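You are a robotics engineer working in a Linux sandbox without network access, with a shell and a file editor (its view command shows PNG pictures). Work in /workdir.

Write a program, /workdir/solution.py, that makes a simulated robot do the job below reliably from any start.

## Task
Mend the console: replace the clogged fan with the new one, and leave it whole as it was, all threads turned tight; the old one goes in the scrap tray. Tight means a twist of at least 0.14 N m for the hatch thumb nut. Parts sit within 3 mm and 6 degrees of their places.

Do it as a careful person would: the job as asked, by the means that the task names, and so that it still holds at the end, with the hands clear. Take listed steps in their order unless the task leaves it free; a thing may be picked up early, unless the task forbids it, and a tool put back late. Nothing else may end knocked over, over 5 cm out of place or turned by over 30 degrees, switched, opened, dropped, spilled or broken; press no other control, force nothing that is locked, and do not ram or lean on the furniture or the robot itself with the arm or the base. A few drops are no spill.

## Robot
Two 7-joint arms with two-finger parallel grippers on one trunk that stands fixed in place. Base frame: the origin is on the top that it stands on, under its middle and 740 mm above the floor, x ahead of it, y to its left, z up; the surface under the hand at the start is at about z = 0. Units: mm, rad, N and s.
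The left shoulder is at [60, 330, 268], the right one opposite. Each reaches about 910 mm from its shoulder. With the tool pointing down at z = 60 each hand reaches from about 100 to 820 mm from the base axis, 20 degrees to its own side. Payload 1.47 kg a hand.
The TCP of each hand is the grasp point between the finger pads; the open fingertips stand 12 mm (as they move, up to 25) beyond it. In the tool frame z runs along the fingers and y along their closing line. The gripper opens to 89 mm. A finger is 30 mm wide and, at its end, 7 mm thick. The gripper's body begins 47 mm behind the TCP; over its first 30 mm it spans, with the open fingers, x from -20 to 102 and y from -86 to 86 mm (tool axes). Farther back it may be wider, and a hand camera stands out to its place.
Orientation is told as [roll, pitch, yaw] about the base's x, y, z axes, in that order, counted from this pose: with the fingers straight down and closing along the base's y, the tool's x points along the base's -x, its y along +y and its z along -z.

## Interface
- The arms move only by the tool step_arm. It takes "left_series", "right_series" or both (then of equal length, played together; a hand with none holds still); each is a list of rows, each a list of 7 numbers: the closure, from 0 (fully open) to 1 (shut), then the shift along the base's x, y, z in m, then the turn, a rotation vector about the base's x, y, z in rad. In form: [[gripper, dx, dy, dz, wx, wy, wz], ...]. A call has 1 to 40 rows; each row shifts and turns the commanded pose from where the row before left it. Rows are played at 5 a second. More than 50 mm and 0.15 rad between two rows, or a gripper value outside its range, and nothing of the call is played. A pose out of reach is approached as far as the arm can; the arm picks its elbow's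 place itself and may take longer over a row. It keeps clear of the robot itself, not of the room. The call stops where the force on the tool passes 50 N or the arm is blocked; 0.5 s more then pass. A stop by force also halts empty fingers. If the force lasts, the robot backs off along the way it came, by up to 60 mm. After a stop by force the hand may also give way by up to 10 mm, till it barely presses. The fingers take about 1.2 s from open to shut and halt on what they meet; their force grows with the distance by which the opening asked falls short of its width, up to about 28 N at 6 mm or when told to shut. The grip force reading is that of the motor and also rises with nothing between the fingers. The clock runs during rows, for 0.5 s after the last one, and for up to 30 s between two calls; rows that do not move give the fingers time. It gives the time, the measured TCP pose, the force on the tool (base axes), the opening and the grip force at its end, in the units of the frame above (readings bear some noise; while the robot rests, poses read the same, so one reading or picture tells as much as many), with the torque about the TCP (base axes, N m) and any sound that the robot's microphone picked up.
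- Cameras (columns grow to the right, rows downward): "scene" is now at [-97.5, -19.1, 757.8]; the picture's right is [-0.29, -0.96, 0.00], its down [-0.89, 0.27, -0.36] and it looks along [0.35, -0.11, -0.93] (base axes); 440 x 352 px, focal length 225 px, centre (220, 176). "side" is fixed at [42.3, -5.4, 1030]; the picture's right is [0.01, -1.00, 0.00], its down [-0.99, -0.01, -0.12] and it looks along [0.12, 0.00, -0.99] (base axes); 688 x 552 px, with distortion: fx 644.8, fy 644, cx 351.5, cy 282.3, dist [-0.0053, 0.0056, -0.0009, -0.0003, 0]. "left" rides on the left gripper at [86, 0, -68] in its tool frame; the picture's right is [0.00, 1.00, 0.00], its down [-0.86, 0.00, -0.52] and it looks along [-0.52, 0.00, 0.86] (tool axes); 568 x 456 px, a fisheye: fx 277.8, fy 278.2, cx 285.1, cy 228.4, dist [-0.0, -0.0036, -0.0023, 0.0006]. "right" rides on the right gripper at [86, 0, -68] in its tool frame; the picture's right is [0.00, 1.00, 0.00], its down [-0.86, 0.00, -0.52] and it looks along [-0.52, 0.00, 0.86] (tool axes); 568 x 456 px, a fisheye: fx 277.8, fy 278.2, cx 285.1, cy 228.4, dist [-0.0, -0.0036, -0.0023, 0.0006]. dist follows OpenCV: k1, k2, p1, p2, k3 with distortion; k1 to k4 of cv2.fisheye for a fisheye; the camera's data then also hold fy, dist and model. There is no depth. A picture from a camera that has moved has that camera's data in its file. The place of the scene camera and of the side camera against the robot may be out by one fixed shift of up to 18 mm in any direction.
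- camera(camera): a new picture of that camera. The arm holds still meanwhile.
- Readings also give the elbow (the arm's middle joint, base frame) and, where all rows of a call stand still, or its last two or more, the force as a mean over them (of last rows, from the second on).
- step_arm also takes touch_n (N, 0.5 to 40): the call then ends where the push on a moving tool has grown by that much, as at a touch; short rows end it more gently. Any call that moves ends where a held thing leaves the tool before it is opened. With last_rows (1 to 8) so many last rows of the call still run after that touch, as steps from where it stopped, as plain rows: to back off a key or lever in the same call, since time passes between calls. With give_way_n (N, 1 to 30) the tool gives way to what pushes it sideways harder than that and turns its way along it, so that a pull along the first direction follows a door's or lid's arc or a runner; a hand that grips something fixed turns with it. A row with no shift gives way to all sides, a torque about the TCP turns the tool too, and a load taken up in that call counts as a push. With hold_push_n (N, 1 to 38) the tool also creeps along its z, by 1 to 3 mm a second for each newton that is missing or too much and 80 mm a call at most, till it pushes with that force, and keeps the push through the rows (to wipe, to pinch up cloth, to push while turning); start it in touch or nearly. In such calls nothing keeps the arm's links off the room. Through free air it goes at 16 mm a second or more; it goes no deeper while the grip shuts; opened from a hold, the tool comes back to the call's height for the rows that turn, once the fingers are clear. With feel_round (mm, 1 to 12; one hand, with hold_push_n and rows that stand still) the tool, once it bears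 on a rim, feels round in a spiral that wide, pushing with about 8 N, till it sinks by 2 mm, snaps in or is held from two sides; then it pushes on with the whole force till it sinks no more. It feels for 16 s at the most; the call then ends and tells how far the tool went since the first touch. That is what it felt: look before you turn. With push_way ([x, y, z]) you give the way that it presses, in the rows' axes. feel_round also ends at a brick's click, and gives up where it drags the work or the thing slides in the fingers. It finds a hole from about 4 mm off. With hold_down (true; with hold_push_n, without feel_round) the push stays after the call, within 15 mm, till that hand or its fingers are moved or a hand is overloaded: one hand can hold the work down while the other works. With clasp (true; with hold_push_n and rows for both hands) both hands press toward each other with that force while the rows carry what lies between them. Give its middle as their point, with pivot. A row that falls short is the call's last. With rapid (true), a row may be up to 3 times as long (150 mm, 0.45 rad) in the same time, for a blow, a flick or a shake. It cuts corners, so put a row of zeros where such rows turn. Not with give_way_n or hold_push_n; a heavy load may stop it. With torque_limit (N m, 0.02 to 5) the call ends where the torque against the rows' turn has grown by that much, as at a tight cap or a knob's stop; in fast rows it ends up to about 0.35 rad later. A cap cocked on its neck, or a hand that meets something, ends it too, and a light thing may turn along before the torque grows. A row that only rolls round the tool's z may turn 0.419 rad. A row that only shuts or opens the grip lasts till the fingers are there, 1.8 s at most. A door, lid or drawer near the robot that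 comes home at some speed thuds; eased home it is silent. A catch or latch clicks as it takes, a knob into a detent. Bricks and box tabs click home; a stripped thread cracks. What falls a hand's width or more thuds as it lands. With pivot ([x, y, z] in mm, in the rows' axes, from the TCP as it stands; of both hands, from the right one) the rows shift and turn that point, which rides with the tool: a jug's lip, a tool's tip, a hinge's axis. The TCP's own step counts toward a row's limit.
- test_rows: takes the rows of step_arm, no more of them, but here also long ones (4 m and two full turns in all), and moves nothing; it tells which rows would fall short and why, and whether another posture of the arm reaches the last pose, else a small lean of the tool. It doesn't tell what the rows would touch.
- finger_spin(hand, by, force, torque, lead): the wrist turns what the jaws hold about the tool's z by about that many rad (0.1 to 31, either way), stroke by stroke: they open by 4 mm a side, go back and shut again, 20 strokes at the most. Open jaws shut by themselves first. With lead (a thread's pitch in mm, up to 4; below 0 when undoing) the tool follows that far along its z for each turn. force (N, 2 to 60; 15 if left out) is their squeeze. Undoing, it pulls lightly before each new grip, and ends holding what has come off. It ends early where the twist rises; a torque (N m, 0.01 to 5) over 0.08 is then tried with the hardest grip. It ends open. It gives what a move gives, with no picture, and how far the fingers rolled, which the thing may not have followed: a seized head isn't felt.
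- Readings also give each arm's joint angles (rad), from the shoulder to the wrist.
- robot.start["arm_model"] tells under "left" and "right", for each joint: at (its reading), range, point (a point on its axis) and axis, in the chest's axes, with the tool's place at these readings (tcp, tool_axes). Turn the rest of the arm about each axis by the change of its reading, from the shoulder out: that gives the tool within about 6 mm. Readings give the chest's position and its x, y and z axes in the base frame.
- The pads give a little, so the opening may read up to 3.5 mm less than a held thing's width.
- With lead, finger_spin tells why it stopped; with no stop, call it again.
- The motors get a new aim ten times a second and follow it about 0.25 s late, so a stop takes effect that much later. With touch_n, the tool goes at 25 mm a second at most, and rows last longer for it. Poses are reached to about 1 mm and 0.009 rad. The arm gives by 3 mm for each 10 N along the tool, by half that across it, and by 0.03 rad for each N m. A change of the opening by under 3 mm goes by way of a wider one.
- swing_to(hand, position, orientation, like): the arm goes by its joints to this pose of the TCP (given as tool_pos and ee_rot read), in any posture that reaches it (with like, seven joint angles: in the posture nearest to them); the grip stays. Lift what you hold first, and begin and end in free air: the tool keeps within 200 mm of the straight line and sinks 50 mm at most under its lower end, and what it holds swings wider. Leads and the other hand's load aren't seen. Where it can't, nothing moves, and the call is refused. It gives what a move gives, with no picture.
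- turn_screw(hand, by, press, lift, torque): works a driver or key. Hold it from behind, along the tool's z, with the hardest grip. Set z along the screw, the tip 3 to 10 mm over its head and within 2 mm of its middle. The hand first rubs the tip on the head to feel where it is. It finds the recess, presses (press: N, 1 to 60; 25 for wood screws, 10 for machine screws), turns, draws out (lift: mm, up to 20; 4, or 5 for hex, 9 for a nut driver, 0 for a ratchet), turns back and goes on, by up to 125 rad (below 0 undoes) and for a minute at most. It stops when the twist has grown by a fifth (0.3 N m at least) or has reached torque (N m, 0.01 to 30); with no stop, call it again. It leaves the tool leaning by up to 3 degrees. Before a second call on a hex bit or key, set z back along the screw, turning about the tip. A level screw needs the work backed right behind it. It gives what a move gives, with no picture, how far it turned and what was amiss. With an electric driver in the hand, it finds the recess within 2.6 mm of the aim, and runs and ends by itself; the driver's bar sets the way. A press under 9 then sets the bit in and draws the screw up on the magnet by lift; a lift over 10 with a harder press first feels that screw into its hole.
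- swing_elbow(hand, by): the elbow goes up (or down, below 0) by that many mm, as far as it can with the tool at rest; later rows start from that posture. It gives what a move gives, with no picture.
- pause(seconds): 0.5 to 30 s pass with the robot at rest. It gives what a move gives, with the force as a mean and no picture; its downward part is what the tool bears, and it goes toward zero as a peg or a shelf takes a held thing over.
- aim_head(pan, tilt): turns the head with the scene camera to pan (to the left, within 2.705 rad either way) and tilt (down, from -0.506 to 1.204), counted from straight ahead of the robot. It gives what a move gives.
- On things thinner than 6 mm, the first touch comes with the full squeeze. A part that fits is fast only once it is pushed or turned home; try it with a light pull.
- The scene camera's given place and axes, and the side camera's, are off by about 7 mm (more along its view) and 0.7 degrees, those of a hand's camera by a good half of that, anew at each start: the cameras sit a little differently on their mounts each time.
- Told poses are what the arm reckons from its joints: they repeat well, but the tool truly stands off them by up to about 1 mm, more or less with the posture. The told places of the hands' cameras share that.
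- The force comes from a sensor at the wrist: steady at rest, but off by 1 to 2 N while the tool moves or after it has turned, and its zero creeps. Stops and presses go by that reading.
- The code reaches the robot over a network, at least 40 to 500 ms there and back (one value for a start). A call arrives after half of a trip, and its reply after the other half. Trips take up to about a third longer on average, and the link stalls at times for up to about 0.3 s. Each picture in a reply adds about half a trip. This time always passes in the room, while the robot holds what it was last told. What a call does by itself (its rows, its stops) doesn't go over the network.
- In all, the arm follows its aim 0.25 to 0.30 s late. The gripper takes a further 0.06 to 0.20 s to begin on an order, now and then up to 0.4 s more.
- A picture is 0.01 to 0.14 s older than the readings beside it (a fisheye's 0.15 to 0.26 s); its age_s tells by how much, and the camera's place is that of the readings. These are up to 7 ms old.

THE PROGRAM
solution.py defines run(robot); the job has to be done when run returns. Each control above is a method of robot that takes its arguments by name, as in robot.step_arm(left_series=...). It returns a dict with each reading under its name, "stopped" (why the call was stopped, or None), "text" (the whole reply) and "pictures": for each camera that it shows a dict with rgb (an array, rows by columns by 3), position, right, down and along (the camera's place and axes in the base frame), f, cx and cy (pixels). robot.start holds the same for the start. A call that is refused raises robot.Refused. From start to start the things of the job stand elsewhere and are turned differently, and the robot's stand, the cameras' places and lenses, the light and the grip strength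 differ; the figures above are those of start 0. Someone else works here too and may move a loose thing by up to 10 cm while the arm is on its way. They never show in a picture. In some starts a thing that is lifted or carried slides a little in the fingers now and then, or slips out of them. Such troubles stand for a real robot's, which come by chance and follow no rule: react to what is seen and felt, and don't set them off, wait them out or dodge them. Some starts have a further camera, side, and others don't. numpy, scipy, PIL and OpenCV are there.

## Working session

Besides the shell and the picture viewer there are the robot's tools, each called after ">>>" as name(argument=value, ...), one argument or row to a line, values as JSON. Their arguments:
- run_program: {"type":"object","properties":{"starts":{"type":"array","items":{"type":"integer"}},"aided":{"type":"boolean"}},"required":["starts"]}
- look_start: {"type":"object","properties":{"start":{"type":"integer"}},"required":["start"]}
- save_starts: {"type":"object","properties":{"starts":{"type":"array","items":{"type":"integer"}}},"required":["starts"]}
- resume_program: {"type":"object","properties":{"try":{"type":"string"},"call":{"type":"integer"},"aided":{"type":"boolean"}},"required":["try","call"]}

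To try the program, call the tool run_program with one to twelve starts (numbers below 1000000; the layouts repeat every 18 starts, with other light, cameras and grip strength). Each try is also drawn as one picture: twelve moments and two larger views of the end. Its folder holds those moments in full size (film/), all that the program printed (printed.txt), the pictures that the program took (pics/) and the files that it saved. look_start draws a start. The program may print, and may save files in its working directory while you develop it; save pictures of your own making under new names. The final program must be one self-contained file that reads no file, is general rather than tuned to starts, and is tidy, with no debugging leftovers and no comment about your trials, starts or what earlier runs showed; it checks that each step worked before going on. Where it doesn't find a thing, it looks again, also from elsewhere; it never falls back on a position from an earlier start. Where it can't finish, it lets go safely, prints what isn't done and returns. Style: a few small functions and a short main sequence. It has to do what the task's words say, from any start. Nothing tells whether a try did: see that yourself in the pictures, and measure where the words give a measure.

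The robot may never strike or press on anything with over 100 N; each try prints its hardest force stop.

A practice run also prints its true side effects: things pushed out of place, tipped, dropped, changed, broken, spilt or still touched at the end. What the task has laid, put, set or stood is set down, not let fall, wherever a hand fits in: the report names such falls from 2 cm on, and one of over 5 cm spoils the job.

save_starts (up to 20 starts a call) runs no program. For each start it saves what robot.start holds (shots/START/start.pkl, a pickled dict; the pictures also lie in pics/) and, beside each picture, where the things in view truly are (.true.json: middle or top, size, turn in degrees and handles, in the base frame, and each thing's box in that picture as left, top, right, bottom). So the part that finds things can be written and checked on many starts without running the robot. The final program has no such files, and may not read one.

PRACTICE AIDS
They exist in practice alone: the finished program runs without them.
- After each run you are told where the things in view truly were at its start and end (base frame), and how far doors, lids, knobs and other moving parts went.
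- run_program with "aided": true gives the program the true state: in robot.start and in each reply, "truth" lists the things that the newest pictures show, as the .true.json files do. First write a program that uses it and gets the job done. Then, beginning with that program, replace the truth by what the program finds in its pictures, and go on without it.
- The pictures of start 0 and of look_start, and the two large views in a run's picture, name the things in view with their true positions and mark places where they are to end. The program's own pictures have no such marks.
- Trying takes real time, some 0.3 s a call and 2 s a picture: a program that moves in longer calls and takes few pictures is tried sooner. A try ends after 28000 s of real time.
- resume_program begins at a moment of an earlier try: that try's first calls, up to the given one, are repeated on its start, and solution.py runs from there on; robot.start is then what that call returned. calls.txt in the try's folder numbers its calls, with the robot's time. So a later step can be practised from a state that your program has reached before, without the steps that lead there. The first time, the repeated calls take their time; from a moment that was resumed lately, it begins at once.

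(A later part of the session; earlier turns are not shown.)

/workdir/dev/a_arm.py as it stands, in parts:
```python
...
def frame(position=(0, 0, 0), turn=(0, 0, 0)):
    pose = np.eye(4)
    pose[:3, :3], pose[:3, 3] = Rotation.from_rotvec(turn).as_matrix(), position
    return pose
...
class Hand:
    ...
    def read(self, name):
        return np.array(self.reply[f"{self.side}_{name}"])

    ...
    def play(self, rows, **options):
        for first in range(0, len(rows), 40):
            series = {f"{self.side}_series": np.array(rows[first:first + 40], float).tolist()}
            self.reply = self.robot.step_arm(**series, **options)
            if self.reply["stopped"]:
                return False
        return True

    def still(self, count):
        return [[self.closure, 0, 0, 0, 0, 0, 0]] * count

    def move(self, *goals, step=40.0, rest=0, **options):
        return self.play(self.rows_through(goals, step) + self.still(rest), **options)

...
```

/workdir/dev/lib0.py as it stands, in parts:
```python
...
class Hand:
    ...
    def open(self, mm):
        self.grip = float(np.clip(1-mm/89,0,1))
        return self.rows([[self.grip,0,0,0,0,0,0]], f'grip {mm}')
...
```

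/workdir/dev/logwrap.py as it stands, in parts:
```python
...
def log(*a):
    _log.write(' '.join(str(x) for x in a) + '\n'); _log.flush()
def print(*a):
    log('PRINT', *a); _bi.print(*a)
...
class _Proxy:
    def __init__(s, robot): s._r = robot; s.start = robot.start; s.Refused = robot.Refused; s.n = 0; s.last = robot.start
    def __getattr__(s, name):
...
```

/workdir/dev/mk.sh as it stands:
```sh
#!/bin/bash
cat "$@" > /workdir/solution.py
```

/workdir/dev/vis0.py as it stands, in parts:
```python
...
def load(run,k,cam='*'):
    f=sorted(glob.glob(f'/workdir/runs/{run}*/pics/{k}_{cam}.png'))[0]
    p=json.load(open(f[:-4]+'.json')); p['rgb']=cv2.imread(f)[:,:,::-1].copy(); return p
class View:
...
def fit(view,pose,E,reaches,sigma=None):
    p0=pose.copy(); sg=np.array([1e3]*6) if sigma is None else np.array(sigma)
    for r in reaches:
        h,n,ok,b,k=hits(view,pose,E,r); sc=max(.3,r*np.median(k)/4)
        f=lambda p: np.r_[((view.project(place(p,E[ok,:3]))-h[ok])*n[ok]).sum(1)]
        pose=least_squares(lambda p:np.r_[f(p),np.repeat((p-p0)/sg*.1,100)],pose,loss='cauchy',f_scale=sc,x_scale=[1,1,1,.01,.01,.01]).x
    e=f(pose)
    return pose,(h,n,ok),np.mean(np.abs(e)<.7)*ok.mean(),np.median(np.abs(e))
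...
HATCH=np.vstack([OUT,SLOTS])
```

>>> run_program(
  starts=[0,9],
  aided=true,
)

```text
start 0: the program ran to its end; ended at 540 s after 150 calls; force stops 0; side effects: gc old is still touched; picture: runs/012_start0/film.png
truly, at the start (base frame, mm): new fan middle [123.0, 210.0, 11.0], turned -8.0 degrees; service hatch middle [237.0, 45.0, 83.0], turned -90.0 degrees; hatch thumb nut middle [237.0, 120.0, 85.0], turned -90.0 degrees; hatch thumb nut middle [237.0, -30.0, 85.0], turned -90.0 degrees; scrap tray top [207.0, -225.0, 10.0], turned -90.0 degrees; console leaflet middle [524.0, 101.0, 133.0], turned -94.0 degrees; game console middle [237.0, 15.0, 47.0], turned -90.0 degrees; beige kit board middle [262.0, 60.0, 3.0], turned -90.0 degrees; scrap tray middle [207.0, -225.0, 20.0], turned -90.0 degrees; insulating tape middle [610.0, -260.0, 10.0], turned -90.0 degrees
truly, at the end (base frame, mm): new fan middle [122.0, 210.0, 11.0], turned -8.0 degrees; dust filter middle [322.0, -280.0, 12.0], turned 180.0 degrees; service hatch middle [307.0, 341.0, 16.0], turned -90.0 degrees; orange air duct middle [322.0, -204.0, 14.0], turned 180.0 degrees; hatch thumb nut middle [354.0, 181.0, 15.0], turned 45.0 degrees; hatch thumb nut middle [355.0, -150.0, 15.0], turned -108.0 degrees; clogged fan middle [237.0, 45.0, 112.0], turned -90.0 degrees; scrap tray top [207.0, -225.0, 10.0], turned -90.0 degrees; game console middle [237.0, 15.0, 47.0], turned -90.0 degrees; beige kit board middle [262.0, 60.0, 3.0], turned -90.0 degrees; console leaflet middle [524.0, 101.0, 133.0], turned -94.0 degrees; scrap tray middle [207.0, -225.0, 20.0], turned -90.0 degrees; mug middle [580.0, -400.0, 48.0], turned -50.0 degrees

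start 9: the program ran to its end; ended at 616 s after 151 calls; force stops 0; side effects: gc old is still touched; picture: runs/012_start9/film.png
truly, at the start (base frame, mm): new fan middle [182.0, 228.0, 12.0], turned -177.0 degrees; service hatch middle [287.0, -5.0, 83.0], turned -90.0 degrees; hatch thumb nut middle [287.0, 70.0, 85.0], turned -90.0 degrees; hatch thumb nut middle [287.0, -80.0, 85.0], turned -90.0 degrees; scrap tray top [257.0, -275.0, 10.0], turned -90.0 degrees; game console middle [287.0, -35.0, 47.0], turned -90.0 degrees; console leaflet middle [579.0, 27.0, 133.0], turned -81.0 degrees; scrap tray middle [257.0, -275.0, 20.0], turned -90.0 degrees; beige kit board middle [312.0, 10.0, 3.0], turned -90.0 degrees
truly, at the end (base frame, mm): new fan middle [180.0, 228.0, 12.0], turned -179.0 degrees; dust filter middle [371.0, -326.0, 12.0], turned -180.0 degrees; service hatch middle [357.0, 290.0, 16.0], turned -90.0 degrees; orange air duct middle [372.0, -255.0, 14.0], turned -180.0 degrees; hatch thumb nut middle [405.0, 131.0, 15.0], turned 45.0 degrees; hatch thumb nut middle [404.0, -199.0, 15.0], turned -119.0 degrees; clogged fan middle [287.0, -5.0, 111.0], turned -90.0 degrees; scrap tray top [257.0, -275.0, 10.0], turned -90.0 degrees; game console middle [287.0, -35.0, 47.0], turned -90.0 degrees; beige kit board middle [312.0, 10.0, 3.0], turned -90.0 degrees; console leaflet middle [579.0, 27.0, 133.0], turned -81.0 degrees; scrap tray middle [257.0, -275.0, 20.0], turned -90.0 degrees; mug middle [630.0, -450.0, 48.0], turned -50.0 degrees
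```

```bash
cd /workdir; cut -c1-330 runs/012_start0/log.txt | grep -v PIC | sed -n '1,60p'
```

```text
#1 r 14r c0.00 d=[-113.4,-462.8,-43.0]  t=4.2 p=[270.1,-540.5,299.3] r=[-0.002,0.0,-1.996] F=[0.3,0.1,0.0] T=[0.01,0.06,0.01] w=88.9 q3=-0.5 q7=-1.6
#2 l 24r c0.00 d=[-59.0,-72.0,-62.5]  t=9.6 p=[315.4,199.6,300.4] r=[-0.004,-0.002,3.14] F=[-0.4,-0.7,-3.4] T=[0.1,-0.06,-0.01] w=88.9 q3=-0.1 q7=0.5
#3 l swing_elbow {'by': 200} t=10.4 p=[315.4,199.6,300.5] r=[-0.004,-0.002,3.14] F=[-0.3,-0.5,-3.3] T=[0.08,-0.05,-0.01] w=88.9 q3=-0.1 q7=0.5 | left hand out of reach, approached as far as the arm can: row 1
#4 l 2r c0.00 d=[0.0,0.0,0.0]  t=11.4 p=[315.4,199.6,300.4] r=[-0.004,-0.002,3.14] F=[-0.3,-0.6,-3.3] T=[0.08,-0.04,-0.01] w=88.9 q3=-0.1 q7=0.5
   pic survey
       new fan (123.0, 210.0, 11.0) -8.0 7
       service hatch (237.0, 45.0, 83.0) -90.0 0
       hatch thumb nut (237.0, 120.0, 85.0) -90.0 0
       hatch thumb nut (237.0, -30.0, 85.0) -90.0 0
       game console (237.0, 15.0, 47.0) -90.0 0
#6 l 7r c0.00 d=[-0.4,-199.6,-0.4]  t=13.6 p=[314.2,-0.0,299.9] r=[0.005,0.004,-3.141] F=[-0.3,-0.6,-3.4] T=[0.08,-0.03,0.01] w=88.9 q3=0.2 q7=0.9
   pic survey
#8 l 8r c0.00 d=[0.8,-200.0,0.1]  t=15.9 p=[314.8,-199.3,300.0] r=[0.0,0.0,-3.141] F=[0.1,-0.5,-3.4] T=[0.08,0.01,-0.01] w=88.9 q3=0.3 q7=1.2
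   pic survey
#10 l 20r c0.00 d=[-77.8,244.3,-130.0]  t=20.8 p=[237.9,45.1,170.6] r=[-0.005,-0.002,0.604] F=[-0.1,-0.2,-1.0] T=[0.03,0.0,-0.02] w=88.9 q3=0.2 q7=-1.6
#11 l 2r c0.00 d=[0.0,0.0,0.0]  t=21.8 p=[238.0,45.0,170.6] r=[-0.005,-0.002,0.606] F=[-0.2,-0.2,-0.9] T=[0.03,-0.02,-0.01] w=88.9 q3=0.2 q7=-1.6
   pic calib
#13 l 13r c0.00 d=[-1.0,0.0,-0.6]  t=25.1 p=[236.7,45.0,169.7] r=[0.003,0.0,2.093] F=[-0.1,-0.5,-3.1] T=[0.07,-0.01,-0.01] w=88.9 q3=0.4 q7=-0.2
#14 l 2r c0.00 d=[0.0,0.0,0.0]  t=26.1 p=[236.7,45.0,169.6] r=[0.004,0.0,2.091] F=[-0.1,-0.6,-3.2] T=[0.08,-0.01,-0.01] w=88.9 q3=0.4 q7=-0.2
   pic calib
#16 l 13r c0.00 d=[0.3,0.0,0.4]  t=29.4 p=[236.4,45.1,169.3] r=[-0.002,0.0,-2.679] F=[-0.3,-0.6,-3.3] T=[0.09,-0.04,-0.01] w=88.9 q3=0.7 q7=1.2
#17 l 2r c0.00 d=[0.0,0.0,0.0]  t=30.4 p=[236.4,45.0,169.3] r=[-0.002,0.0,-2.679] F=[-0.4,-0.6,-3.3] T=[0.09,-0.05,-0.01] w=88.9 q3=0.7 q7=1.2
   pic calib
#19 l 8r c0.00 d=[40.6,40.0,0.7]  t=32.8 p=[276.6,85.4,170.8] r=[0.002,-0.002,-3.141] F=[-0.3,-0.6,-3.4] T=[0.09,-0.03,0.0] w=88.9 q3=0.5 q7=0.6
   pic calib
#21 l 9r c0.62 d=[-39.6,34.6,-7.3]  t=35.3 p=[237.1,119.6,163.5] r=[0.002,0.004,2.274] F=[-0.3,-0.7,-3.2] T=[0.09,-0.03,0.0] w=33.5 q3=0.3 q7=-0.2
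#22 l 3r c0.62 d=[-0.1,0.4,0.0]  t=36.5 p=[237.2,119.4,163.5] r=[-0.005,0.0,2.265] F=[-0.1,-0.7,-3.0] T=[0.1,0.0,-0.01] w=33.5 q3=0.3 q7=-0.2
#23 l 3r c0.62 d=[-0.2,0.6,0.0]  t=37.7 p=[236.8,120.8,163.3] r=[0.007,-0.004,2.274] F=[-0.1,-0.5,-3.2] T=[0.07,-0.02,-0.01] w=33.5 q3=0.3 q7=-0.2
#24 l 3r c0.62 d=[0.2,-0.8,0.2]  t=38.9 p=[236.2,119.4,163.3] r=[-0.005,0.001,2.274] F=[-0.4,-0.2,-3.0] T=[0.02,-0.04,-0.01] w=33.5 q3=0.3 q7=-0.2
   pic hover nut
#26 l 1r c0.62 d=[0.8,0.6,-34.8]  t=40.0 p=[237.3,120.9,128.8] r=[0.002,0.003,2.266] F=[-0.2,-0.3,-3.1] T=[0.04,-0.01,0.0] w=33.5 q3=0.3 q7=-0.2
#27 l 6r c0.62 d=[-0.3,-0.9,-25.3] {'touch_n': 5} t=41.8 p=[236.9,118.9,103.8] r=[0.002,0.0,2.274] F=[0.1,0.1,-0.1] T=[-0.01,0.01,0.0] w=33.5 q3=0.3 q7=-0.2
#28 l 3r c0.62 d=[0.1,1.1,-0.3]  t=43.0 p=[237.0,120.4,103.6] r=[-0.002,-0.001,2.269] F=[-0.2,-0.1,0.2] T=[0.0,-0.03,0.0] w=33.5 q3=0.3 q7=-0.2
#29 l 3r c0.62 d=[0.0,-0.4,-0.1]  t=44.2 p=[236.7,119.5,103.6] r=[-0.002,-0.001,2.269] F=[0.0,-0.1,0.1] T=[0.01,-0.01,0.01] w=33.5 q3=0.3 q7=-0.2
#30 l 3r c0.62 d=[0.3,0.5,-0.1]  t=45.4 p=[237.0,120.6,103.6] r=[-0.003,-0.001,2.269] F=[-0.3,-0.1,-0.1] T=[0.01,-0.05,0.0] w=33.5 q3=0.3 q7=-0.2
#31 l 1r c1.00 d=[0.0,0.0,0.0]  t=46.8 p=[236.6,120.2,103.6] r=[-0.002,-0.001,2.269] F=[-2.3,-1.8,-0.2] T=[-0.01,-0.05,0.02] w=21.6 q3=0.3 q7=-0.2
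#32 l 2r c1.00 d=[0.0,0.0,0.0]  t=47.8 p=[236.6,120.2,103.6] r=[-0.002,-0.001,2.269] F=[-2.4,-1.5,0.1] T=[-0.07,-0.06,0.01] w=21.6 q3=0.3 q7=-0.2
   pic gripped nut
#34 l finger_spin {'by': -31, 'lead': -1, 'force': 15} t=112.3 p=[236.8,119.9,105.9] r=[-0.005,-0.007,-0.52] F=[0.0,0.2,2.6] T=[-0.02,0.01,0.01] w=32.4 q3=0.9 q7=2.9 | fingers rolled: -16.057 / strokes: 6
#35 l finger_spin {'by': -31, 'lead': -1, 'force': 15} t=184.2 p=[236.2,120.0,108.0] r=[0.007,-0.01,-0.522] F=[0.4,0.6,2.3] T=[-0.1,0.06,0.01] w=32.4 q3=0.9 q7=2.9 | fingers rolled: -15.708 / strokes: 6
#36 l finger_spin {'by': -31, 'lead': -1, 'force': 15} t=214.2 p=[236.4,119.4,113.5] r=[0.007,-0.012,-0.523] F=[0.2,0.4,1.9] T=[-0.04,0.03,0.01] w=21.2 q3=0.9 q7=2.9 | fingers rolled: -6.283 / strokes: 3 / stopped: it has come off its thread and is still held
#37 l 5r c1.00 d=[0.0,0.0,15.0]  t=215.8 p=[236.2,119.2,129.1] r=[0.007,-0.012,-0.523] F=[0.3,0.4,1.9] T=[-0.06,0.05,0.0] w=21.2 q3=0.9 q7=2.9
   pic lifted nut
       new fan (122.0, 210.0, 11.0) -8.0 7
       service hatch (237.0, 45.0, 84.0) -90.0 0
       hatch thumb nut (236.0, 120.0, 111.0) -75.0 0
#39 l swing_elbow {'by': 200} t=216.9 p=[236.1,119.3,128.8] r=[0.007,-0.01,-0.523] F=[0.4,0.6,2.0] T=[-0.09,0.07,0.01] w=21.2 q3=0.8 q7=3.0 | left hand out of reach, approached as far as the arm can: row 1
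#40 l 35r c1.00 d=[118.9,60.7,-81.3]  t=224.5 p=[355.6,180.4,47.4] r=[0.002,-0.002,1.572] F=[0.2,0.2,0.6] T=[-0.03,0.03,0.01] w=21.2 q3=-0.2 q7=-1.1
   pic before put nut
       hatch thumb nut (355.0, 181.0, 29.0) 46.0 0
#42 l 9r c1.00 d=[-0.6,-0.4,-17.9] {'touch_n': 4} t=227.1 p=[354.1,180.8,32.7] r=[0.002,-0.002,1.565] F=[0.2,-0.2,0.5] T=[0.03,0.03,0.0] w=21.2 q3=-0.1 q7=-1.1 | stopped in row 9 (left hand): the force on the tool changed by as much as was asked; the commanded pose now lies on the row's line, as far along as the tool got
#43 l 1r c0.62 d=[0.0,0.0,0.0]  t=228.5 p=[354.0,180.8,32.7] r=[0.002,-0.002,1.565] F=[0.3,0.0,0.2] T=[0.01,0.04,-0.01] w=34.6 q3=-0.1 q7=-1.1
#44 l 4r c0.62 d=[0.0,0.0,60.0]  t=229.8 p=[354.3,180.5,92.7] r=[0.002,-0.002,1.565] F=[-0.1,0.0,-0.5] T=[0.01,-0.02,-0.01] w=34.6 q3=-0.1 q7=-1.1
   pic put nut
       hatch thumb nut (354.0, 181.0, 15.0) 45.0 0
#46 l 11r c0.62 d=[-117.3,-210.5,70.8]  t=232.8 p=[236.3,-30.4,163.3] r=[-0.005,0.0,2.025] F=[0.1,0.0,-0.6] T=[0.01,0.0,0.01] w=34.6 q3=0.4 q7=-0.0
#47 l 3r c0.62 d=[0.7,0.4,0.2]  t=234.0 p=[237.4,-30.7,163.3] r=[-0.005,0.0,2.033] F=[-0.1,-0.1,-0.6] T=[0.02,-0.03,-0.01] w=34.6 q3=0.4 q7=-0.0
#48 l 3r c0.62 d=[-0.4,0.7,0.2]  t=235.2 p=[236.8,-29.2,164.3] r=[0.007,0.0,2.027] F=[0.3,-0.3,-0.8] T=[0.05,0.04,0.0] w=34.6 q3=0.3 q7=-0.1
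#49 l 3r c0.62 d=[0.2,-0.8,-0.8]  t=236.4 p=[237.7,-29.8,162.6] r=[0.002,0.005,2.027] F=[0.1,-0.5,-0.6] T=[0.08,0.01,0.01] w=34.6 q3=0.3 q7=-0.1
   pic hover nut
```

```bash
cd /workdir; grep -n -E "heard|finger_spin|stop|reach" runs/012_start9/log.txt | cut -c1-500; tail -22 runs/012_start9/log.txt | cut -c1-250
```

```text
3:#3 l swing_elbow {'by': 200} t=10.5 p=[315.7,200.9,300.7] r=[0.002,0.0,3.14] F=[-0.2,-1.5,2.5] T=[0.24,-0.02,0.0] w=88.8 q3=0.1 q7=0.4 | left hand out of reach, approached as far as the arm can: row 1
46:#32 l finger_spin {'by': -31, 'lead': -1, 'force': 15} t=121.1 p=[286.9,70.0,105.8] r=[-0.005,-0.007,-0.499] F=[0.1,0.9,-1.7] T=[-0.16,0.01,0.0] w=32.4 q3=1.1 q7=3.0 | fingers rolled: -16.057 / strokes: 6
47:#33 l finger_spin {'by': -31, 'lead': -1, 'force': 15} t=195.1 p=[286.8,69.7,108.1] r=[0.007,-0.005,-0.495] F=[-0.1,0.7,-2.0] T=[-0.12,-0.01,0.01] w=32.4 q3=1.1 q7=3.1 | fingers rolled: -15.708 / strokes: 6
48:#34 l finger_spin {'by': -31, 'lead': -1, 'force': 15} t=226.1 p=[287.2,69.5,113.4] r=[0.003,-0.009,-0.492] F=[0.0,1.1,-2.2] T=[-0.18,0.01,0.01] w=21.2 q3=1.2 q7=3.0 | fingers rolled: -6.283 / strokes: 3 / stopped: it has come off its thread and is still held
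55:#37 l swing_elbow {'by': 200} t=230.0 p=[286.8,69.4,128.7] r=[0.004,-0.007,-0.494] F=[-0.3,0.9,-2.4] T=[-0.14,-0.04,0.01] w=21.2 q3=1.1 q7=3.0 | left hand out of reach, approached as far as the arm can: row 1
60:#40 l 10r c1.00 d=[1.7,0.6,-18.1] {'touch_n': 4} t=241.8 p=[405.1,130.3,32.7] r=[0.0,-0.002,1.571] F=[-0.2,0.1,0.5] T=[-0.03,0.0,-0.01] w=21.2 q3=0.3 q7=-1.0 | stopped in row 10 (left hand): the force on the tool changed by as much as was asked; the commanded pose now lies on the row's line, as far along as the tool got
81:#57 l finger_spin {'by': -31, 'lead': -1, 'force': 15} t=331.7 p=[287.6,-80.0,105.7] r=[-0.009,0.004,-1.6] F=[0.0,0.2,-0.3] T=[-0.03,0.01,0.0] w=32.8 q3=0.3 q7=2.6 | fingers rolled: -15.184 / strokes: 6
82:#58 l finger_spin {'by': -31, 'lead': -1, 'force': 15} t=406.3 p=[287.2,-80.8,108.4] r=[0.0,-0.012,-1.6] F=[0.2,0.0,-0.3] T=[-0.02,0.03,0.0] w=32.8 q3=0.3 q7=2.6 | fingers rolled: -15.708 / strokes: 6
83:#59 l finger_spin {'by': -31, 'lead': -1, 'force': 15} t=451.3 p=[287.8,-78.6,114.9] r=[0.009,-0.007,-1.602] F=[0.1,0.2,-0.3] T=[-0.03,0.01,-0.01] w=22.0 q3=0.3 q7=2.6 | fingers rolled: -9.425 / strokes: 4 / stopped: it has come off its thread and is still held
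89:#62 l swing_elbow {'by': 200} t=455.0 p=[287.5,-79.3,129.3] r=[0.007,-0.007,-1.602] F=[0.2,0.2,-0.6] T=[-0.03,0.02,-0.01] w=22.0 q3=0.3 q7=2.6 | left hand out of reach, approached as far as the arm can: row 1
94:#65 l 10r c1.00 d=[1.0,-0.4,-18.2] {'touch_n': 4} t=465.3 p=[404.8,-200.3,33.5] r=[0.002,0.002,1.573] F=[-0.2,0.5,0.1] T=[-0.03,0.0,0.0] w=22.0 q3=0.5 q7=-0.3 | stopped in row 10 (left hand): the force on the tool changed by as much as was asked; the commanded pose now lies on the row's line, as far along as the tool got
124:#87 l 10r c1.00 d=[0.1,0.6,-18.4] {'touch_n': 4} t=500.8 p=[357.3,290.4,36.3] r=[0.0,0.0,1.573] F=[0.0,0.6,0.9] T=[-0.14,0.09,-0.02] w=28.0 q3=0.2 q7=-1.5 | stopped in row 10 (left hand): the force on the tool changed by as much as was asked; the commanded pose now lies on the row's line, as far along as the tool got
153:#107 l 17r c1.00 d=[86.2,-324.7,-68.7]  t=534.5 p=[367.9,-314.1,134.0] r=[0.0,0.0,1.646] F=[0.0,0.4,-0.5] T=[-0.06,0.0,-0.01] w=50.0 q3=0.8 q7=-0.2 | left hand out of reach, approached as far as the arm can: row 12 (row 12: the arm is stretched; short by 16.0 mm and 0.07 rad)
157:#109 l 40r c1.00 d=[3.1,-12.0,-77.7] {'touch_n': 4} t=543.9 p=[369.9,-323.8,61.6] r=[-0.002,0.0,1.595] F=[-0.1,0.1,0.4] T=[-0.01,-0.02,0.0] w=50.0 q3=0.2 q7=-0.4 | left hand out of reach, approached as far as the arm can: row 39 (row 39: the arm is stretched; short by 3.0 mm and 0.0 rad)
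158:#110 l 13r c1.00 d=[1.0,-3.9,-25.2] {'touch_n': 4} t=547.5 p=[370.4,-325.1,38.7] r=[-0.002,0.004,1.576] F=[-0.1,0.1,0.0] T=[-0.02,-0.02,0.01] w=50.0 q3=0.1 q7=-0.4 | left hand out of reach, approached as far as the arm can: row 13 (row 13: the arm is stretched; short by 3.0 mm and 0.0 rad)
164:#114 l 15r c0.22 d=[-82.2,317.9,34.2]  t=554.1 p=[369.2,-322.9,98.3] r=[-0.005,0.009,1.578] F=[-0.2,0.1,0.1] T=[-0.01,-0.03,0.0] w=68.8 q3=0.1 q7=-0.4 | left hand out of reach, approached as far as the arm can: row 1 (row 1: the arm is stretched; short by 37.0 mm and 0.0 rad)
177:#125 l 4r c1.00 d=[0.0,0.0,4.0]  t=572.4 p=[287.1,-5.1,76.6] r=[0.004,0.002,3.137] F=[-0.1,-0.1,-0.4] T=[0.01,-0.02,0.01] w=57.2 q3=-0.2 q7=1.0 | heard: pop
186:#130 l 9r c1.00 d=[0.6,-0.3,-17.6] {'touch_n': 4} t=583.4 p=[372.5,-255.4,29.9] r=[0.002,0.0,1.567] F=[-0.3,0.4,0.7] T=[-0.05,-0.05,0.0] w=57.2 q3=-0.0 q7=-0.5 | stopped in row 9 (left hand): the force on the tool changed by as much as was asked; the commanded pose now lies on the row's line, as far along as the tool got
#136 l 3r c0.30 d=[0.3,0.0,-0.8]  t=594.5 p=[286.7,-5.6,118.2] r=[-0.002,0.002,3.142] F=[0.1,-0.4,0.9] T=[0.05,0.02,0.0] w=62.0 q3=-0.2 q7=1.0
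#137 l 3r c0.30 d=[0.3,0.6,0.4]  t=596.0 p=[286.7,-5.5,118.2] r=[-0.002,0.002,3.142] F=[0.0,-0.3,0.9] T=[0.04,-0.01,0.0] w=62.0 q3=-0.2 q7=1.0
#138 PIC
   pic hover old fan
#139 l 1r c0.30 d=[0.3,0.5,-34.6]  t=597.7 p=[287.7,-3.6,84.2] r=[0.004,-0.005,3.14] F=[0.0,-0.4,0.9] T=[0.06,0.0,0.01] w=62.0 q3=-0.2 q7=1.0
#140 l 6r c0.30 d=[-0.7,-1.4,-25.6] {'touch_n': 5} t=599.8 p=[286.9,-5.8,58.2] r=[-0.002,0.002,-3.134] F=[0.1,-0.1,-0.1] T=[0.01,0.01,0.0] w=62.0 q3=-0.2 q7=1.0
#141 l 3r c0.30 d=[0.1,0.8,0.4]  t=601.5 p=[286.8,-5.5,58.0] r=[-0.002,0.001,3.14] F=[-0.2,0.2,0.0] T=[-0.02,-0.03,0.0] w=62.0 q3=-0.2 q7=1.0
#142 l 3r c0.30 d=[0.2,0.5,0.6]  t=603.1 p=[287.2,-4.6,59.3] r=[0.005,-0.002,3.14] F=[-0.3,0.4,0.1] T=[-0.06,-0.06,0.0] w=62.0 q3=-0.2 q7=0.9
#143 l 3r c0.30 d=[-0.2,-0.4,-0.7]  t=604.7 p=[287.2,-4.7,59.2] r=[-0.001,0.004,3.14] F=[0.0,0.3,-0.4] T=[-0.04,-0.01,0.0] w=62.0 q3=-0.2 q7=1.0
#144 l 1r c1.00 d=[0.0,0.0,0.0]  t=607.1 p=[287.3,-5.3,59.0] r=[0.0,0.004,3.14] F=[-0.6,0.8,2.4] T=[-0.01,0.02,0.0] w=50.0 q3=-0.2 q7=1.0
#145 l 2r c1.00 d=[0.0,0.0,0.0]  t=608.4 p=[287.3,-5.3,59.0] r=[0.0,0.004,3.14] F=[-0.4,0.5,2.4] T=[0.03,0.03,0.01] w=50.0 q3=-0.2 q7=1.0
#146 PIC
   pic gripped old fan
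#147 l 4r c1.00 d=[0.0,0.0,4.0]  t=610.9 p=[287.0,-4.8,62.3] r=[0.0,0.004,3.14] F=[-0.1,0.0,-0.3] T=[-0.01,-0.01,0.0] w=50.0 q3=-0.2 q7=1.0
#148 l 7r c1.00 d=[0.3,-0.5,24.7]  t=613.2 p=[287.5,-4.9,87.2] r=[0.0,0.004,3.14] F=[0.0,0.2,-0.6] T=[-0.02,0.01,0.0] w=50.0 q3=-0.2 q7=1.0
#149 PIC
   pic lifted old fan
       clogged fan (287.0, -5.0, 69.0) -90.0 0
#150 l 4r c1.00 d=[-0.2,-0.4,41.8]  t=615.6 p=[287.6,-5.5,128.8] r=[0.0,0.004,3.14] F=[-0.3,0.2,-0.6] T=[-0.03,-0.04,0.0] w=50.0 q3=-0.2 q7=1.0
#151 PIC
   pic high old fan
       clogged fan (287.0, -5.0, 111.0) -90.0 0
```

```bash
cd /workdir; cat > dev/a_exp1.py <<'EOF'

def run(robot):
    L=Hand(robot,'left')
    def note(tag):
        log('Q',tag,L.read('tool_pos').tolist(),L.read('ee_rot').tolist(),L.read('joint angles').tolist())
        robot.camera(camera='left')
    L.move(frame((237,45,140),(0,0,np.pi)),rest=3); note('start')
    for ax,sg,n in ((1,1,8),(1,-1,8),(0,1,8),(0,-1,8)):
        for i in range(n):
            d=[0,0,0]; d[ax]=sg*0.00025
            L.play([[0,*d,0,0,0]]+L.still(2)); note(f'{ax}{sg:+d}')
    for i in range(6):
        L.play([[0,0,0,-0.002,0,0,0]]+L.still(2)); note('z')
EOF
bash dev/mk.sh dev/a_arm.py dev/a_exp1.py dev/logwrap.py; sed -n 17,24p runs/012_start0/calls.txt | cut -c1-150
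```

```text
17 30.4 s step_arm
18 30.5 s camera
19 32.8 s step_arm
20 32.9 s camera
21 35.3 s step_arm
22 36.5 s step_arm
23 37.7 s step_arm
24 38.9 s step_arm
```

>>> resume_program(
  try="012_start0",
  call=19,
)

```text
start 0: the program crashed; ended at 35 s after 2 calls; force stops 0; side effects: none; picture: runs/013_start0/film.png
truly, at the start (base frame, mm): new fan middle [123.0, 210.0, 11.0], turned -8.0 degrees; service hatch middle [237.0, 45.0, 83.0], turned -90.0 degrees; hatch thumb nut middle [237.0, 120.0, 85.0], turned -90.0 degrees; hatch thumb nut middle [237.0, -30.0, 85.0], turned -90.0 degrees; scrap tray top [207.0, -225.0, 10.0], turned -90.0 degrees; console leaflet middle [524.0, 101.0, 133.0], turned -94.0 degrees; game console middle [237.0, 15.0, 47.0], turned -90.0 degrees; beige kit board middle [262.0, 60.0, 3.0], turned -90.0 degrees; scrap tray middle [207.0, -225.0, 20.0], turned -90.0 degrees; insulating tape middle [610.0, -260.0, 10.0], turned -90.0 degrees
truly, at the end (base frame, mm): new fan middle [123.0, 210.0, 11.0], turned -8.0 degrees; service hatch middle [237.0, 45.0, 83.0], turned -90.0 degrees; hatch thumb nut middle [237.0, 120.0, 85.0], turned -90.0 degrees; hatch thumb nut middle [237.0, -30.0, 85.0], turned -90.0 degrees; scrap tray top [207.0, -225.0, 10.0], turned -90.0 degrees; game console middle [237.0, 15.0, 47.0], turned -90.0 degrees; beige kit board middle [262.0, 60.0, 3.0], turned -90.0 degrees; console leaflet middle [524.0, 101.0, 133.0], turned -94.0 degrees; scrap tray middle [207.0, -225.0, 20.0], turned -90.0 degrees; mug middle [580.0, -400.0, 48.0], turned -50.0 degrees
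Traceback (most recent call last):
  File "solution.py", line 146, in run
    _run(_Proxy(robot))
    ~~~~^^^^^^^^^^^^^^^
  File "solution.py", line 98, in run
    L.move(frame((237,45,140),(0,0,np.pi)),rest=3); note('start')
                                                    ~~~~^^^^^^^^^
  File "solution.py", line 97, in note
    robot.camera(camera='left')
    ~~~~~~~~~~~~^^^^^^^^^^^^^^^
  File "solution.py", line 133, in call
    f.write(json.dumps({'n': s.n, 'state': {k: v for k, v in s.last.items() if k.startswith('left_')}, 'truth': r.get('truth'), 'tag': getattr(s, 'tag', '')}) + '\n')
            ~~~~~~~~~~^^^^^^^^^^^^^^^^^^^^^^^^^^^^^^^^^^^^^^^^^^^^^^^^^^^^^^^^^^^^^^^^^^^^^^^^^^^^^^^^^^^^^^^^^^^^^^^^^^^^^^^^^^^^^^^^^^^^^^^^^^^^^^^^^^^^^^^^
TypeError: Object of type function is not JSON serializable
```

```bash
cd /workdir; sed -i "s/s.n = 0; s.last = robot.start/s.n = 0; s.last = robot.start; s.tag = ''/" dev/logwrap.py; bash dev/mk.sh dev/a_arm.py dev/a_exp1.py dev/logwrap.py
```

```text
(no output)
```

>>> resume_program(
  try="012_start0",
  call=19,
)

```text
start 0: the program ran to its end; ended at 86 s after 78 calls; force stops 0; side effects: none; picture: runs/014_start0/film.png
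truly, at the start (base frame, mm): new fan middle [123.0, 210.0, 11.0], turned -8.0 degrees; service hatch middle [237.0, 45.0, 83.0], turned -90.0 degrees; hatch thumb nut middle [237.0, 120.0, 85.0], turned -90.0 degrees; hatch thumb nut middle [237.0, -30.0, 85.0], turned -90.0 degrees; scrap tray top [207.0, -225.0, 10.0], turned -90.0 degrees; console leaflet middle [524.0, 101.0, 133.0], turned -94.0 degrees; game console middle [237.0, 15.0, 47.0], turned -90.0 degrees; beige kit board middle [262.0, 60.0, 3.0], turned -90.0 degrees; scrap tray middle [207.0, -225.0, 20.0], turned -90.0 degrees; insulating tape middle [610.0, -260.0, 10.0], turned -90.0 degrees
truly, at the end (base frame, mm): new fan middle [123.0, 210.0, 11.0], turned -8.0 degrees; service hatch middle [237.0, 45.0, 83.0], turned -90.0 degrees; hatch thumb nut middle [237.0, 120.0, 85.0], turned -90.0 degrees; hatch thumb nut middle [237.0, -30.0, 85.0], turned -90.0 degrees; scrap tray top [207.0, -225.0, 10.0], turned -90.0 degrees; game console middle [237.0, 15.0, 47.0], turned -90.0 degrees; beige kit board middle [262.0, 60.0, 3.0], turned -90.0 degrees; console leaflet middle [524.0, 101.0, 133.0], turned -94.0 degrees; scrap tray middle [207.0, -225.0, 20.0], turned -90.0 degrees; mug middle [580.0, -400.0, 48.0], turned -50.0 degrees
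```

```bash
cd /workdir; cat > dev/t2.py <<'EOF'
import sys; sys.path.insert(0,'/workdir/dev')
from vis0 import *
import re,ast
np.set_printoptions(precision=2,suppress=True,linewidth=200)
Q=[l for l in open('/workdir/runs/014_start0/log.txt') if l.startswith('Q')]
fs=sorted(glob.glob('/workdir/runs/014_start0/pics/*_left.png'))[-len(Q):]
fix=np.load('/workdir/dev/fix0.npy')
pose=np.array([237,45,74,0,0,0.]);q0=None
for l,f in zip(Q,fs):
    p,r,q=[np.array(ast.literal_eval(x)) for x in re.findall(r'\[.*?\]',l)]
    if q0 is None: q0=q
    P=load('014',f.split('/')[-1][:3]); v=View(P,fix)
    pose,h,sc,e=fit(v,pose,HATCH,(1.2,1))
    # true tcp = where the point (camera-fixed) is in hatch frame
    Rt=Rot.from_euler('xyz',r).as_matrix(); Rc=np.array([P['right'],P['down'],P['along']]).T
    if l is Q[0]: tcp_c=Rc.T@(p-np.array(P['position']))
    tcp_cam=np.array(P['position'])+Rc@tcp_c
    Rh=Rot.from_rotvec(pose[3:]).as_matrix()
    tcp_true=Rh.T@(tcp_cam-pose[:3])+[237,45,74]
    print(l.split()[1],p,(r-[0,0,np.pi*np.sign(r[2])])*1000,'camtcp',tcp_cam,'true',tcp_true,'hatch',pose[:3],pose[3:]*1000,'dq',np.round((q-q0)*1000).astype(int))
print(P['position'],P['right'])
EOF
python3 dev/t2.py
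```

```text
start [237.3  44.5 139.4] [ 2.   -1.    0.59] camtcp [237.3  44.5 139.4] true [236.36  43.21 138.86] hatch [238.17  45.95  74.53] [-5.18 -3.63 -2.5 ] dq [0 0 0 0 0 0 0]
1+1 [237.4  44.5 139.4] [ 2.   -1.    0.59] camtcp [237.3   44.51 139.48] true [236.46  43.25 138.97] hatch [238.09  45.94  74.51] [-4.77 -3.64 -2.68] dq [ 0 -2  0  0  0  0  0]
1+1 [237.4  44.5 139.4] [ 2.   -1.    0.59] camtcp [237.3   44.51 139.48] true [236.46  43.27 138.98] hatch [238.08  45.94  74.5 ] [-4.66 -3.62 -2.6 ] dq [ 0 -2  0  0  0  0  0]
1+1 [237.4  44.5 139.4] [ 2.   -1.    0.59] camtcp [237.3   44.51 139.48] true [236.46  43.26 138.98] hatch [238.08  45.94  74.5 ] [-4.67 -3.62 -2.56] dq [ 0 -2  0  0  0  0  0]
1+1 [237.6  45.5 139.6] [ 2.   -1.    0.59] camtcp [237.6   45.48 139.38] true [236.89  44.22 138.94] hatch [238.    45.91  74.44] [-5.47 -4.28 -2.54] dq [ 0 -4 -1  2  0  0 -4]
1+1 [237.6  45.5 139.6] [ 2.   -1.    0.59] camtcp [237.6   45.48 139.38] true [236.88  44.2  138.93] hatch [238.    45.93  74.45] [-5.48 -4.32 -2.57] dq [ 0 -4 -1  2  0  0 -4]
1+1 [237.6  45.5 139.6] [ 2.   -1.    0.59] camtcp [237.6   45.48 139.38] true [236.88  44.19 138.93] hatch [238.01  45.94  74.45] [-5.52 -4.3  -2.51] dq [ 0 -4 -1  2  0  0 -4]
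1+1 [237.6  45.5 139.6] [ 2.   -1.    0.59] camtcp [237.6   45.48 139.38] true [236.87  44.19 138.92] hatch [238.01  45.94  74.46] [-5.49 -4.34 -2.5 ] dq [ 0 -4 -1  2  0  0 -4]
1+1 [237.6  45.5 139.6] [ 2.   -1.    0.59] camtcp [237.6   45.48 139.38] true [236.89  44.19 138.93] hatch [238.    45.94  74.45] [-5.56 -4.36 -2.54] dq [ 0 -4 -1  2  0  0 -4]
1-1 [237.5  45.5 139.6] [ 2.   -1.    0.59] camtcp [237.6   45.48 139.38] true [236.88  44.19 138.93] hatch [238.    45.93  74.45] [-5.52 -4.28 -2.55] dq [ 0 -4 -1  2  0  0 -4]
1-1 [237.6  45.5 139.6] [ 2.   -1.    0.59] camtcp [237.6   45.48 139.38] true [236.86  44.2  138.92] hatch [238.02  45.93  74.46] [-5.43 -4.25 -2.5 ] dq [ 0 -4 -1  2  0  0 -4]
1-1 [237.5  45.5 139.6] [ 2.   -1.    0.59] camtcp [237.6   45.48 139.38] true [236.85  44.2  138.92] hatch [238.02  45.93  74.47] [-5.39 -4.2  -2.54] dq [ 0 -4 -1  2  0  0 -4]
1-1 [237.6  45.5 139.6] [ 2.   -1.    0.59] camtcp [237.6   45.47 139.38] true [236.9   44.18 138.94] hatch [237.99  45.93  74.44] [-5.6  -4.33 -2.59] dq [ 0 -4 -1  2  0  0 -4]
1-1 [237.6  45.5 139.6] [ 2.   -1.    0.59] camtcp [237.6   45.48 139.38] true [236.87  44.19 138.92] hatch [238.01  45.94  74.46] [-5.54 -4.37 -2.5 ] dq [ 0 -4 -1  2  0  0 -4]
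1-1 [237.1  44.5 139.3] [ 2.   -1.    0.59] camtcp [237.22  44.5  139.46] true [236.48  43.23 138.93] hatch [238.01  45.95  74.53] [-4.82 -4.17 -2.55] dq [0 0 0 0 0 0 0]
1-1 [237.1  44.5 139.3] [ 2.   -1.    0.59] camtcp [237.22  44.5  139.46] true [236.48  43.25 138.91] hatch [238.02  45.92  74.55] [-4.89 -4.26 -2.54] dq [0 0 0 0 0 0 0]
1-1 [237.1  44.5 139.3] [ 2.   -1.    0.59] camtcp [237.22  44.5  139.46] true [236.51  43.26 138.92] hatch [237.99  45.92  74.54] [-4.82 -4.25 -2.46] dq [0 0 0 0 0 0 0]
0+1 [237.1  44.5 139.3] [ 2.   -1.    0.59] camtcp [237.22  44.5  139.46] true [236.48  43.26 138.91] hatch [238.02  45.92  74.55] [-4.92 -4.27 -2.52] dq [0 0 0 0 0 0 0]
0+1 [237.1  44.5 139.3] [ 2.   -1.    0.59] camtcp [237.22  44.5  139.46] true [236.5   43.26 138.92] hatch [238.    45.93  74.54] [-4.73 -4.26 -2.49] dq [0 0 0 0 0 0 0]
0+1 [237.1  44.5 139.3] [ 2.   -1.    0.59] camtcp [237.22  44.5  139.46] true [236.49  43.25 138.92] hatch [238.01  45.92  74.54] [-5.01 -4.34 -2.49] dq [0 0 0 0 0 0 0]
0+1 [238.4  44.2 139.2] [ 2.   -1.    0.59] camtcp [238.52  44.38 139.16] true [237.63  42.95 138.9 ] hatch [238.35  46.09  74.25] [-5.32 -7.07 -2.3 ] dq [-3  3  0 -1 -1 -2  0]
0+1 [238.4  44.3 139.2] [ 2.   -1.    0.59] camtcp [238.52  44.48 139.06] true [237.62  42.98 138.89] hatch [238.36  46.18  74.16] [-5.09 -6.96 -2.28] dq [-3  1  0 -1 -1 -2  0]
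0+1 [238.4  44.3 139.2] [ 2.   -1.    0.59] camtcp [238.52  44.38 139.16] true [237.63  42.97 138.9 ] hatch [238.35  46.09  74.25] [-5.11 -7.01 -2.31] dq [-3  1  0 -1 -1 -2  0]
0+1 [238.4  44.3 139.2] [ 2.   -1.    0.59] camtcp [238.52  44.38 139.16] true [237.62  42.97 138.89] hatch [238.36  46.09  74.26] [-5.05 -6.96 -2.28] dq [-3  1  0 -1 -1 -2  0]
0+1 [238.4  44.3 139.2] [ 2.   -1.    0.59] camtcp [238.52  44.48 139.16] true [237.61  42.96 138.89] hatch [238.36  46.18  74.26] [-5.23 -6.92 -2.28] dq [-3  1  0 -1 -1 -2  0]
0-1 [238.4  44.2 139.2] [ 2.   -1.    0.59] camtcp [238.52  44.38 139.16] true [237.62  42.96 138.9 ] hatch [238.35  46.09  74.25] [-5.21 -6.97 -2.31] dq [-3  1  0 -1 -1 -2  0]
0-1 [238.4  44.2 139.2] [ 2.   -1.    0.59] camtcp [238.52  44.38 139.16] true [237.62  42.96 138.9 ] hatch [238.35  46.09  74.25] [-5.15 -6.95 -2.33] dq [-3  1  0 -1 -1 -2  0]
0-1 [238.4  44.2 139.2] [ 2.   -1.    0.59] camtcp [238.52  44.48 139.16] true [237.63  42.96 138.9 ] hatch [238.35  46.18  74.25] [-5.23 -7.02 -2.29] dq [-3  1  0 -1 -1 -2  0]
0-1 [238.4  44.3 139.2] [ 2.   -1.    0.59] camtcp [238.52  44.48 139.16] true [237.62  42.96 138.89] hatch [238.35  46.18  74.26] [-5.19 -6.98 -2.28] dq [-3  1  0 -1 -1 -2  0]
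0-1 [238.4  44.2 139.2] [ 2.   -1.    0.59] camtcp [238.52  44.48 139.16] true [237.62  42.97 138.89] hatch [238.36  46.18  74.26] [-5.13 -6.97 -2.31] dq [-3  1  0 -1 -1 -2  0]
0-1 [238.4  44.3 139.2] [ 2.   -1.    0.59] camtcp [238.52  44.48 139.16] true [237.62  42.97 138.89] hatch [238.36  46.18  74.26] [-5.1  -6.97 -2.29] dq [-3  1  0 -1 -1 -2  0]
0-1 [237.1  44.8 139.2] [ 2.   -1.    0.59] camtcp [237.41  44.89 139.18] true [236.45  43.27 138.81] hatch [238.18  46.31  74.36] [-4.92 -3.31 -2.45] dq [0 0 0 0 0 0 0]
0-1 [237.1  44.7 139.2] [ 2.   -1.    0.59] camtcp [237.41  44.79 139.18] true [236.48  43.25 138.82] hatch [238.16  46.23  74.35] [-4.85 -3.49 -2.42] dq [0 0 0 0 0 0 0]
z [237.1  44.3 137.2] [ 2.   -1.    0.59] camtcp [237.21  44.61 136.98] true [236.57  43.21 136.74] hatch [237.94  46.08  74.23] [-5.09 -4.77 -2.53] dq [-1  5  4  4 -1 -9  2]
z [237.2  44.5 136.2] [ 2.   -1.    0.59] camtcp [237.42  44.59 136.16] true [236.67  43.25 135.78] hatch [238.12  46.06  74.38] [-4.53 -6.   -2.74] dq [ -1   7   4   6  -1 -12   2]
z [237.1  44.4 133.4] [ 2.   -1.    0.59] camtcp [237.38  44.6  133.63] true [236.39  43.21 132.96] hatch [238.27  46.09  74.66] [-5.14 -4.63 -2.82] dq [ -3  14   7   9  -1 -22   3]
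z [236.9  44.3 131.5] [ 2.   -1.    0.59] camtcp [237.32  44.61 131.58] true [236.47  43.19 130.97] hatch [238.13  46.12  74.6 ] [-5.11 -4.84 -2.91] dq [ -3  19  11  13  -3 -29   5]
z [237.2  44.3 129.2] [ 2.   -1.    0.59] camtcp [237.32  44.58 129.56] true [236.38  43.16 128.96] hatch [238.17  46.13  74.6 ] [-5.11 -4.06 -2.53] dq [ -5  24  13  14  -3 -38   5]
z [237.2  44.6 127.4] [ 2.   -1.    0.59] camtcp [237.42  44.48 127.37] true [236.44  43.18 126.89] hatch [238.24  46.02  74.47] [-5.36 -4.67 -2.62] dq [ -5  29  14  18  -5 -45   7]
[324.9, 45.0, 195.0] [0.001, -1.0, 0.0008]
```

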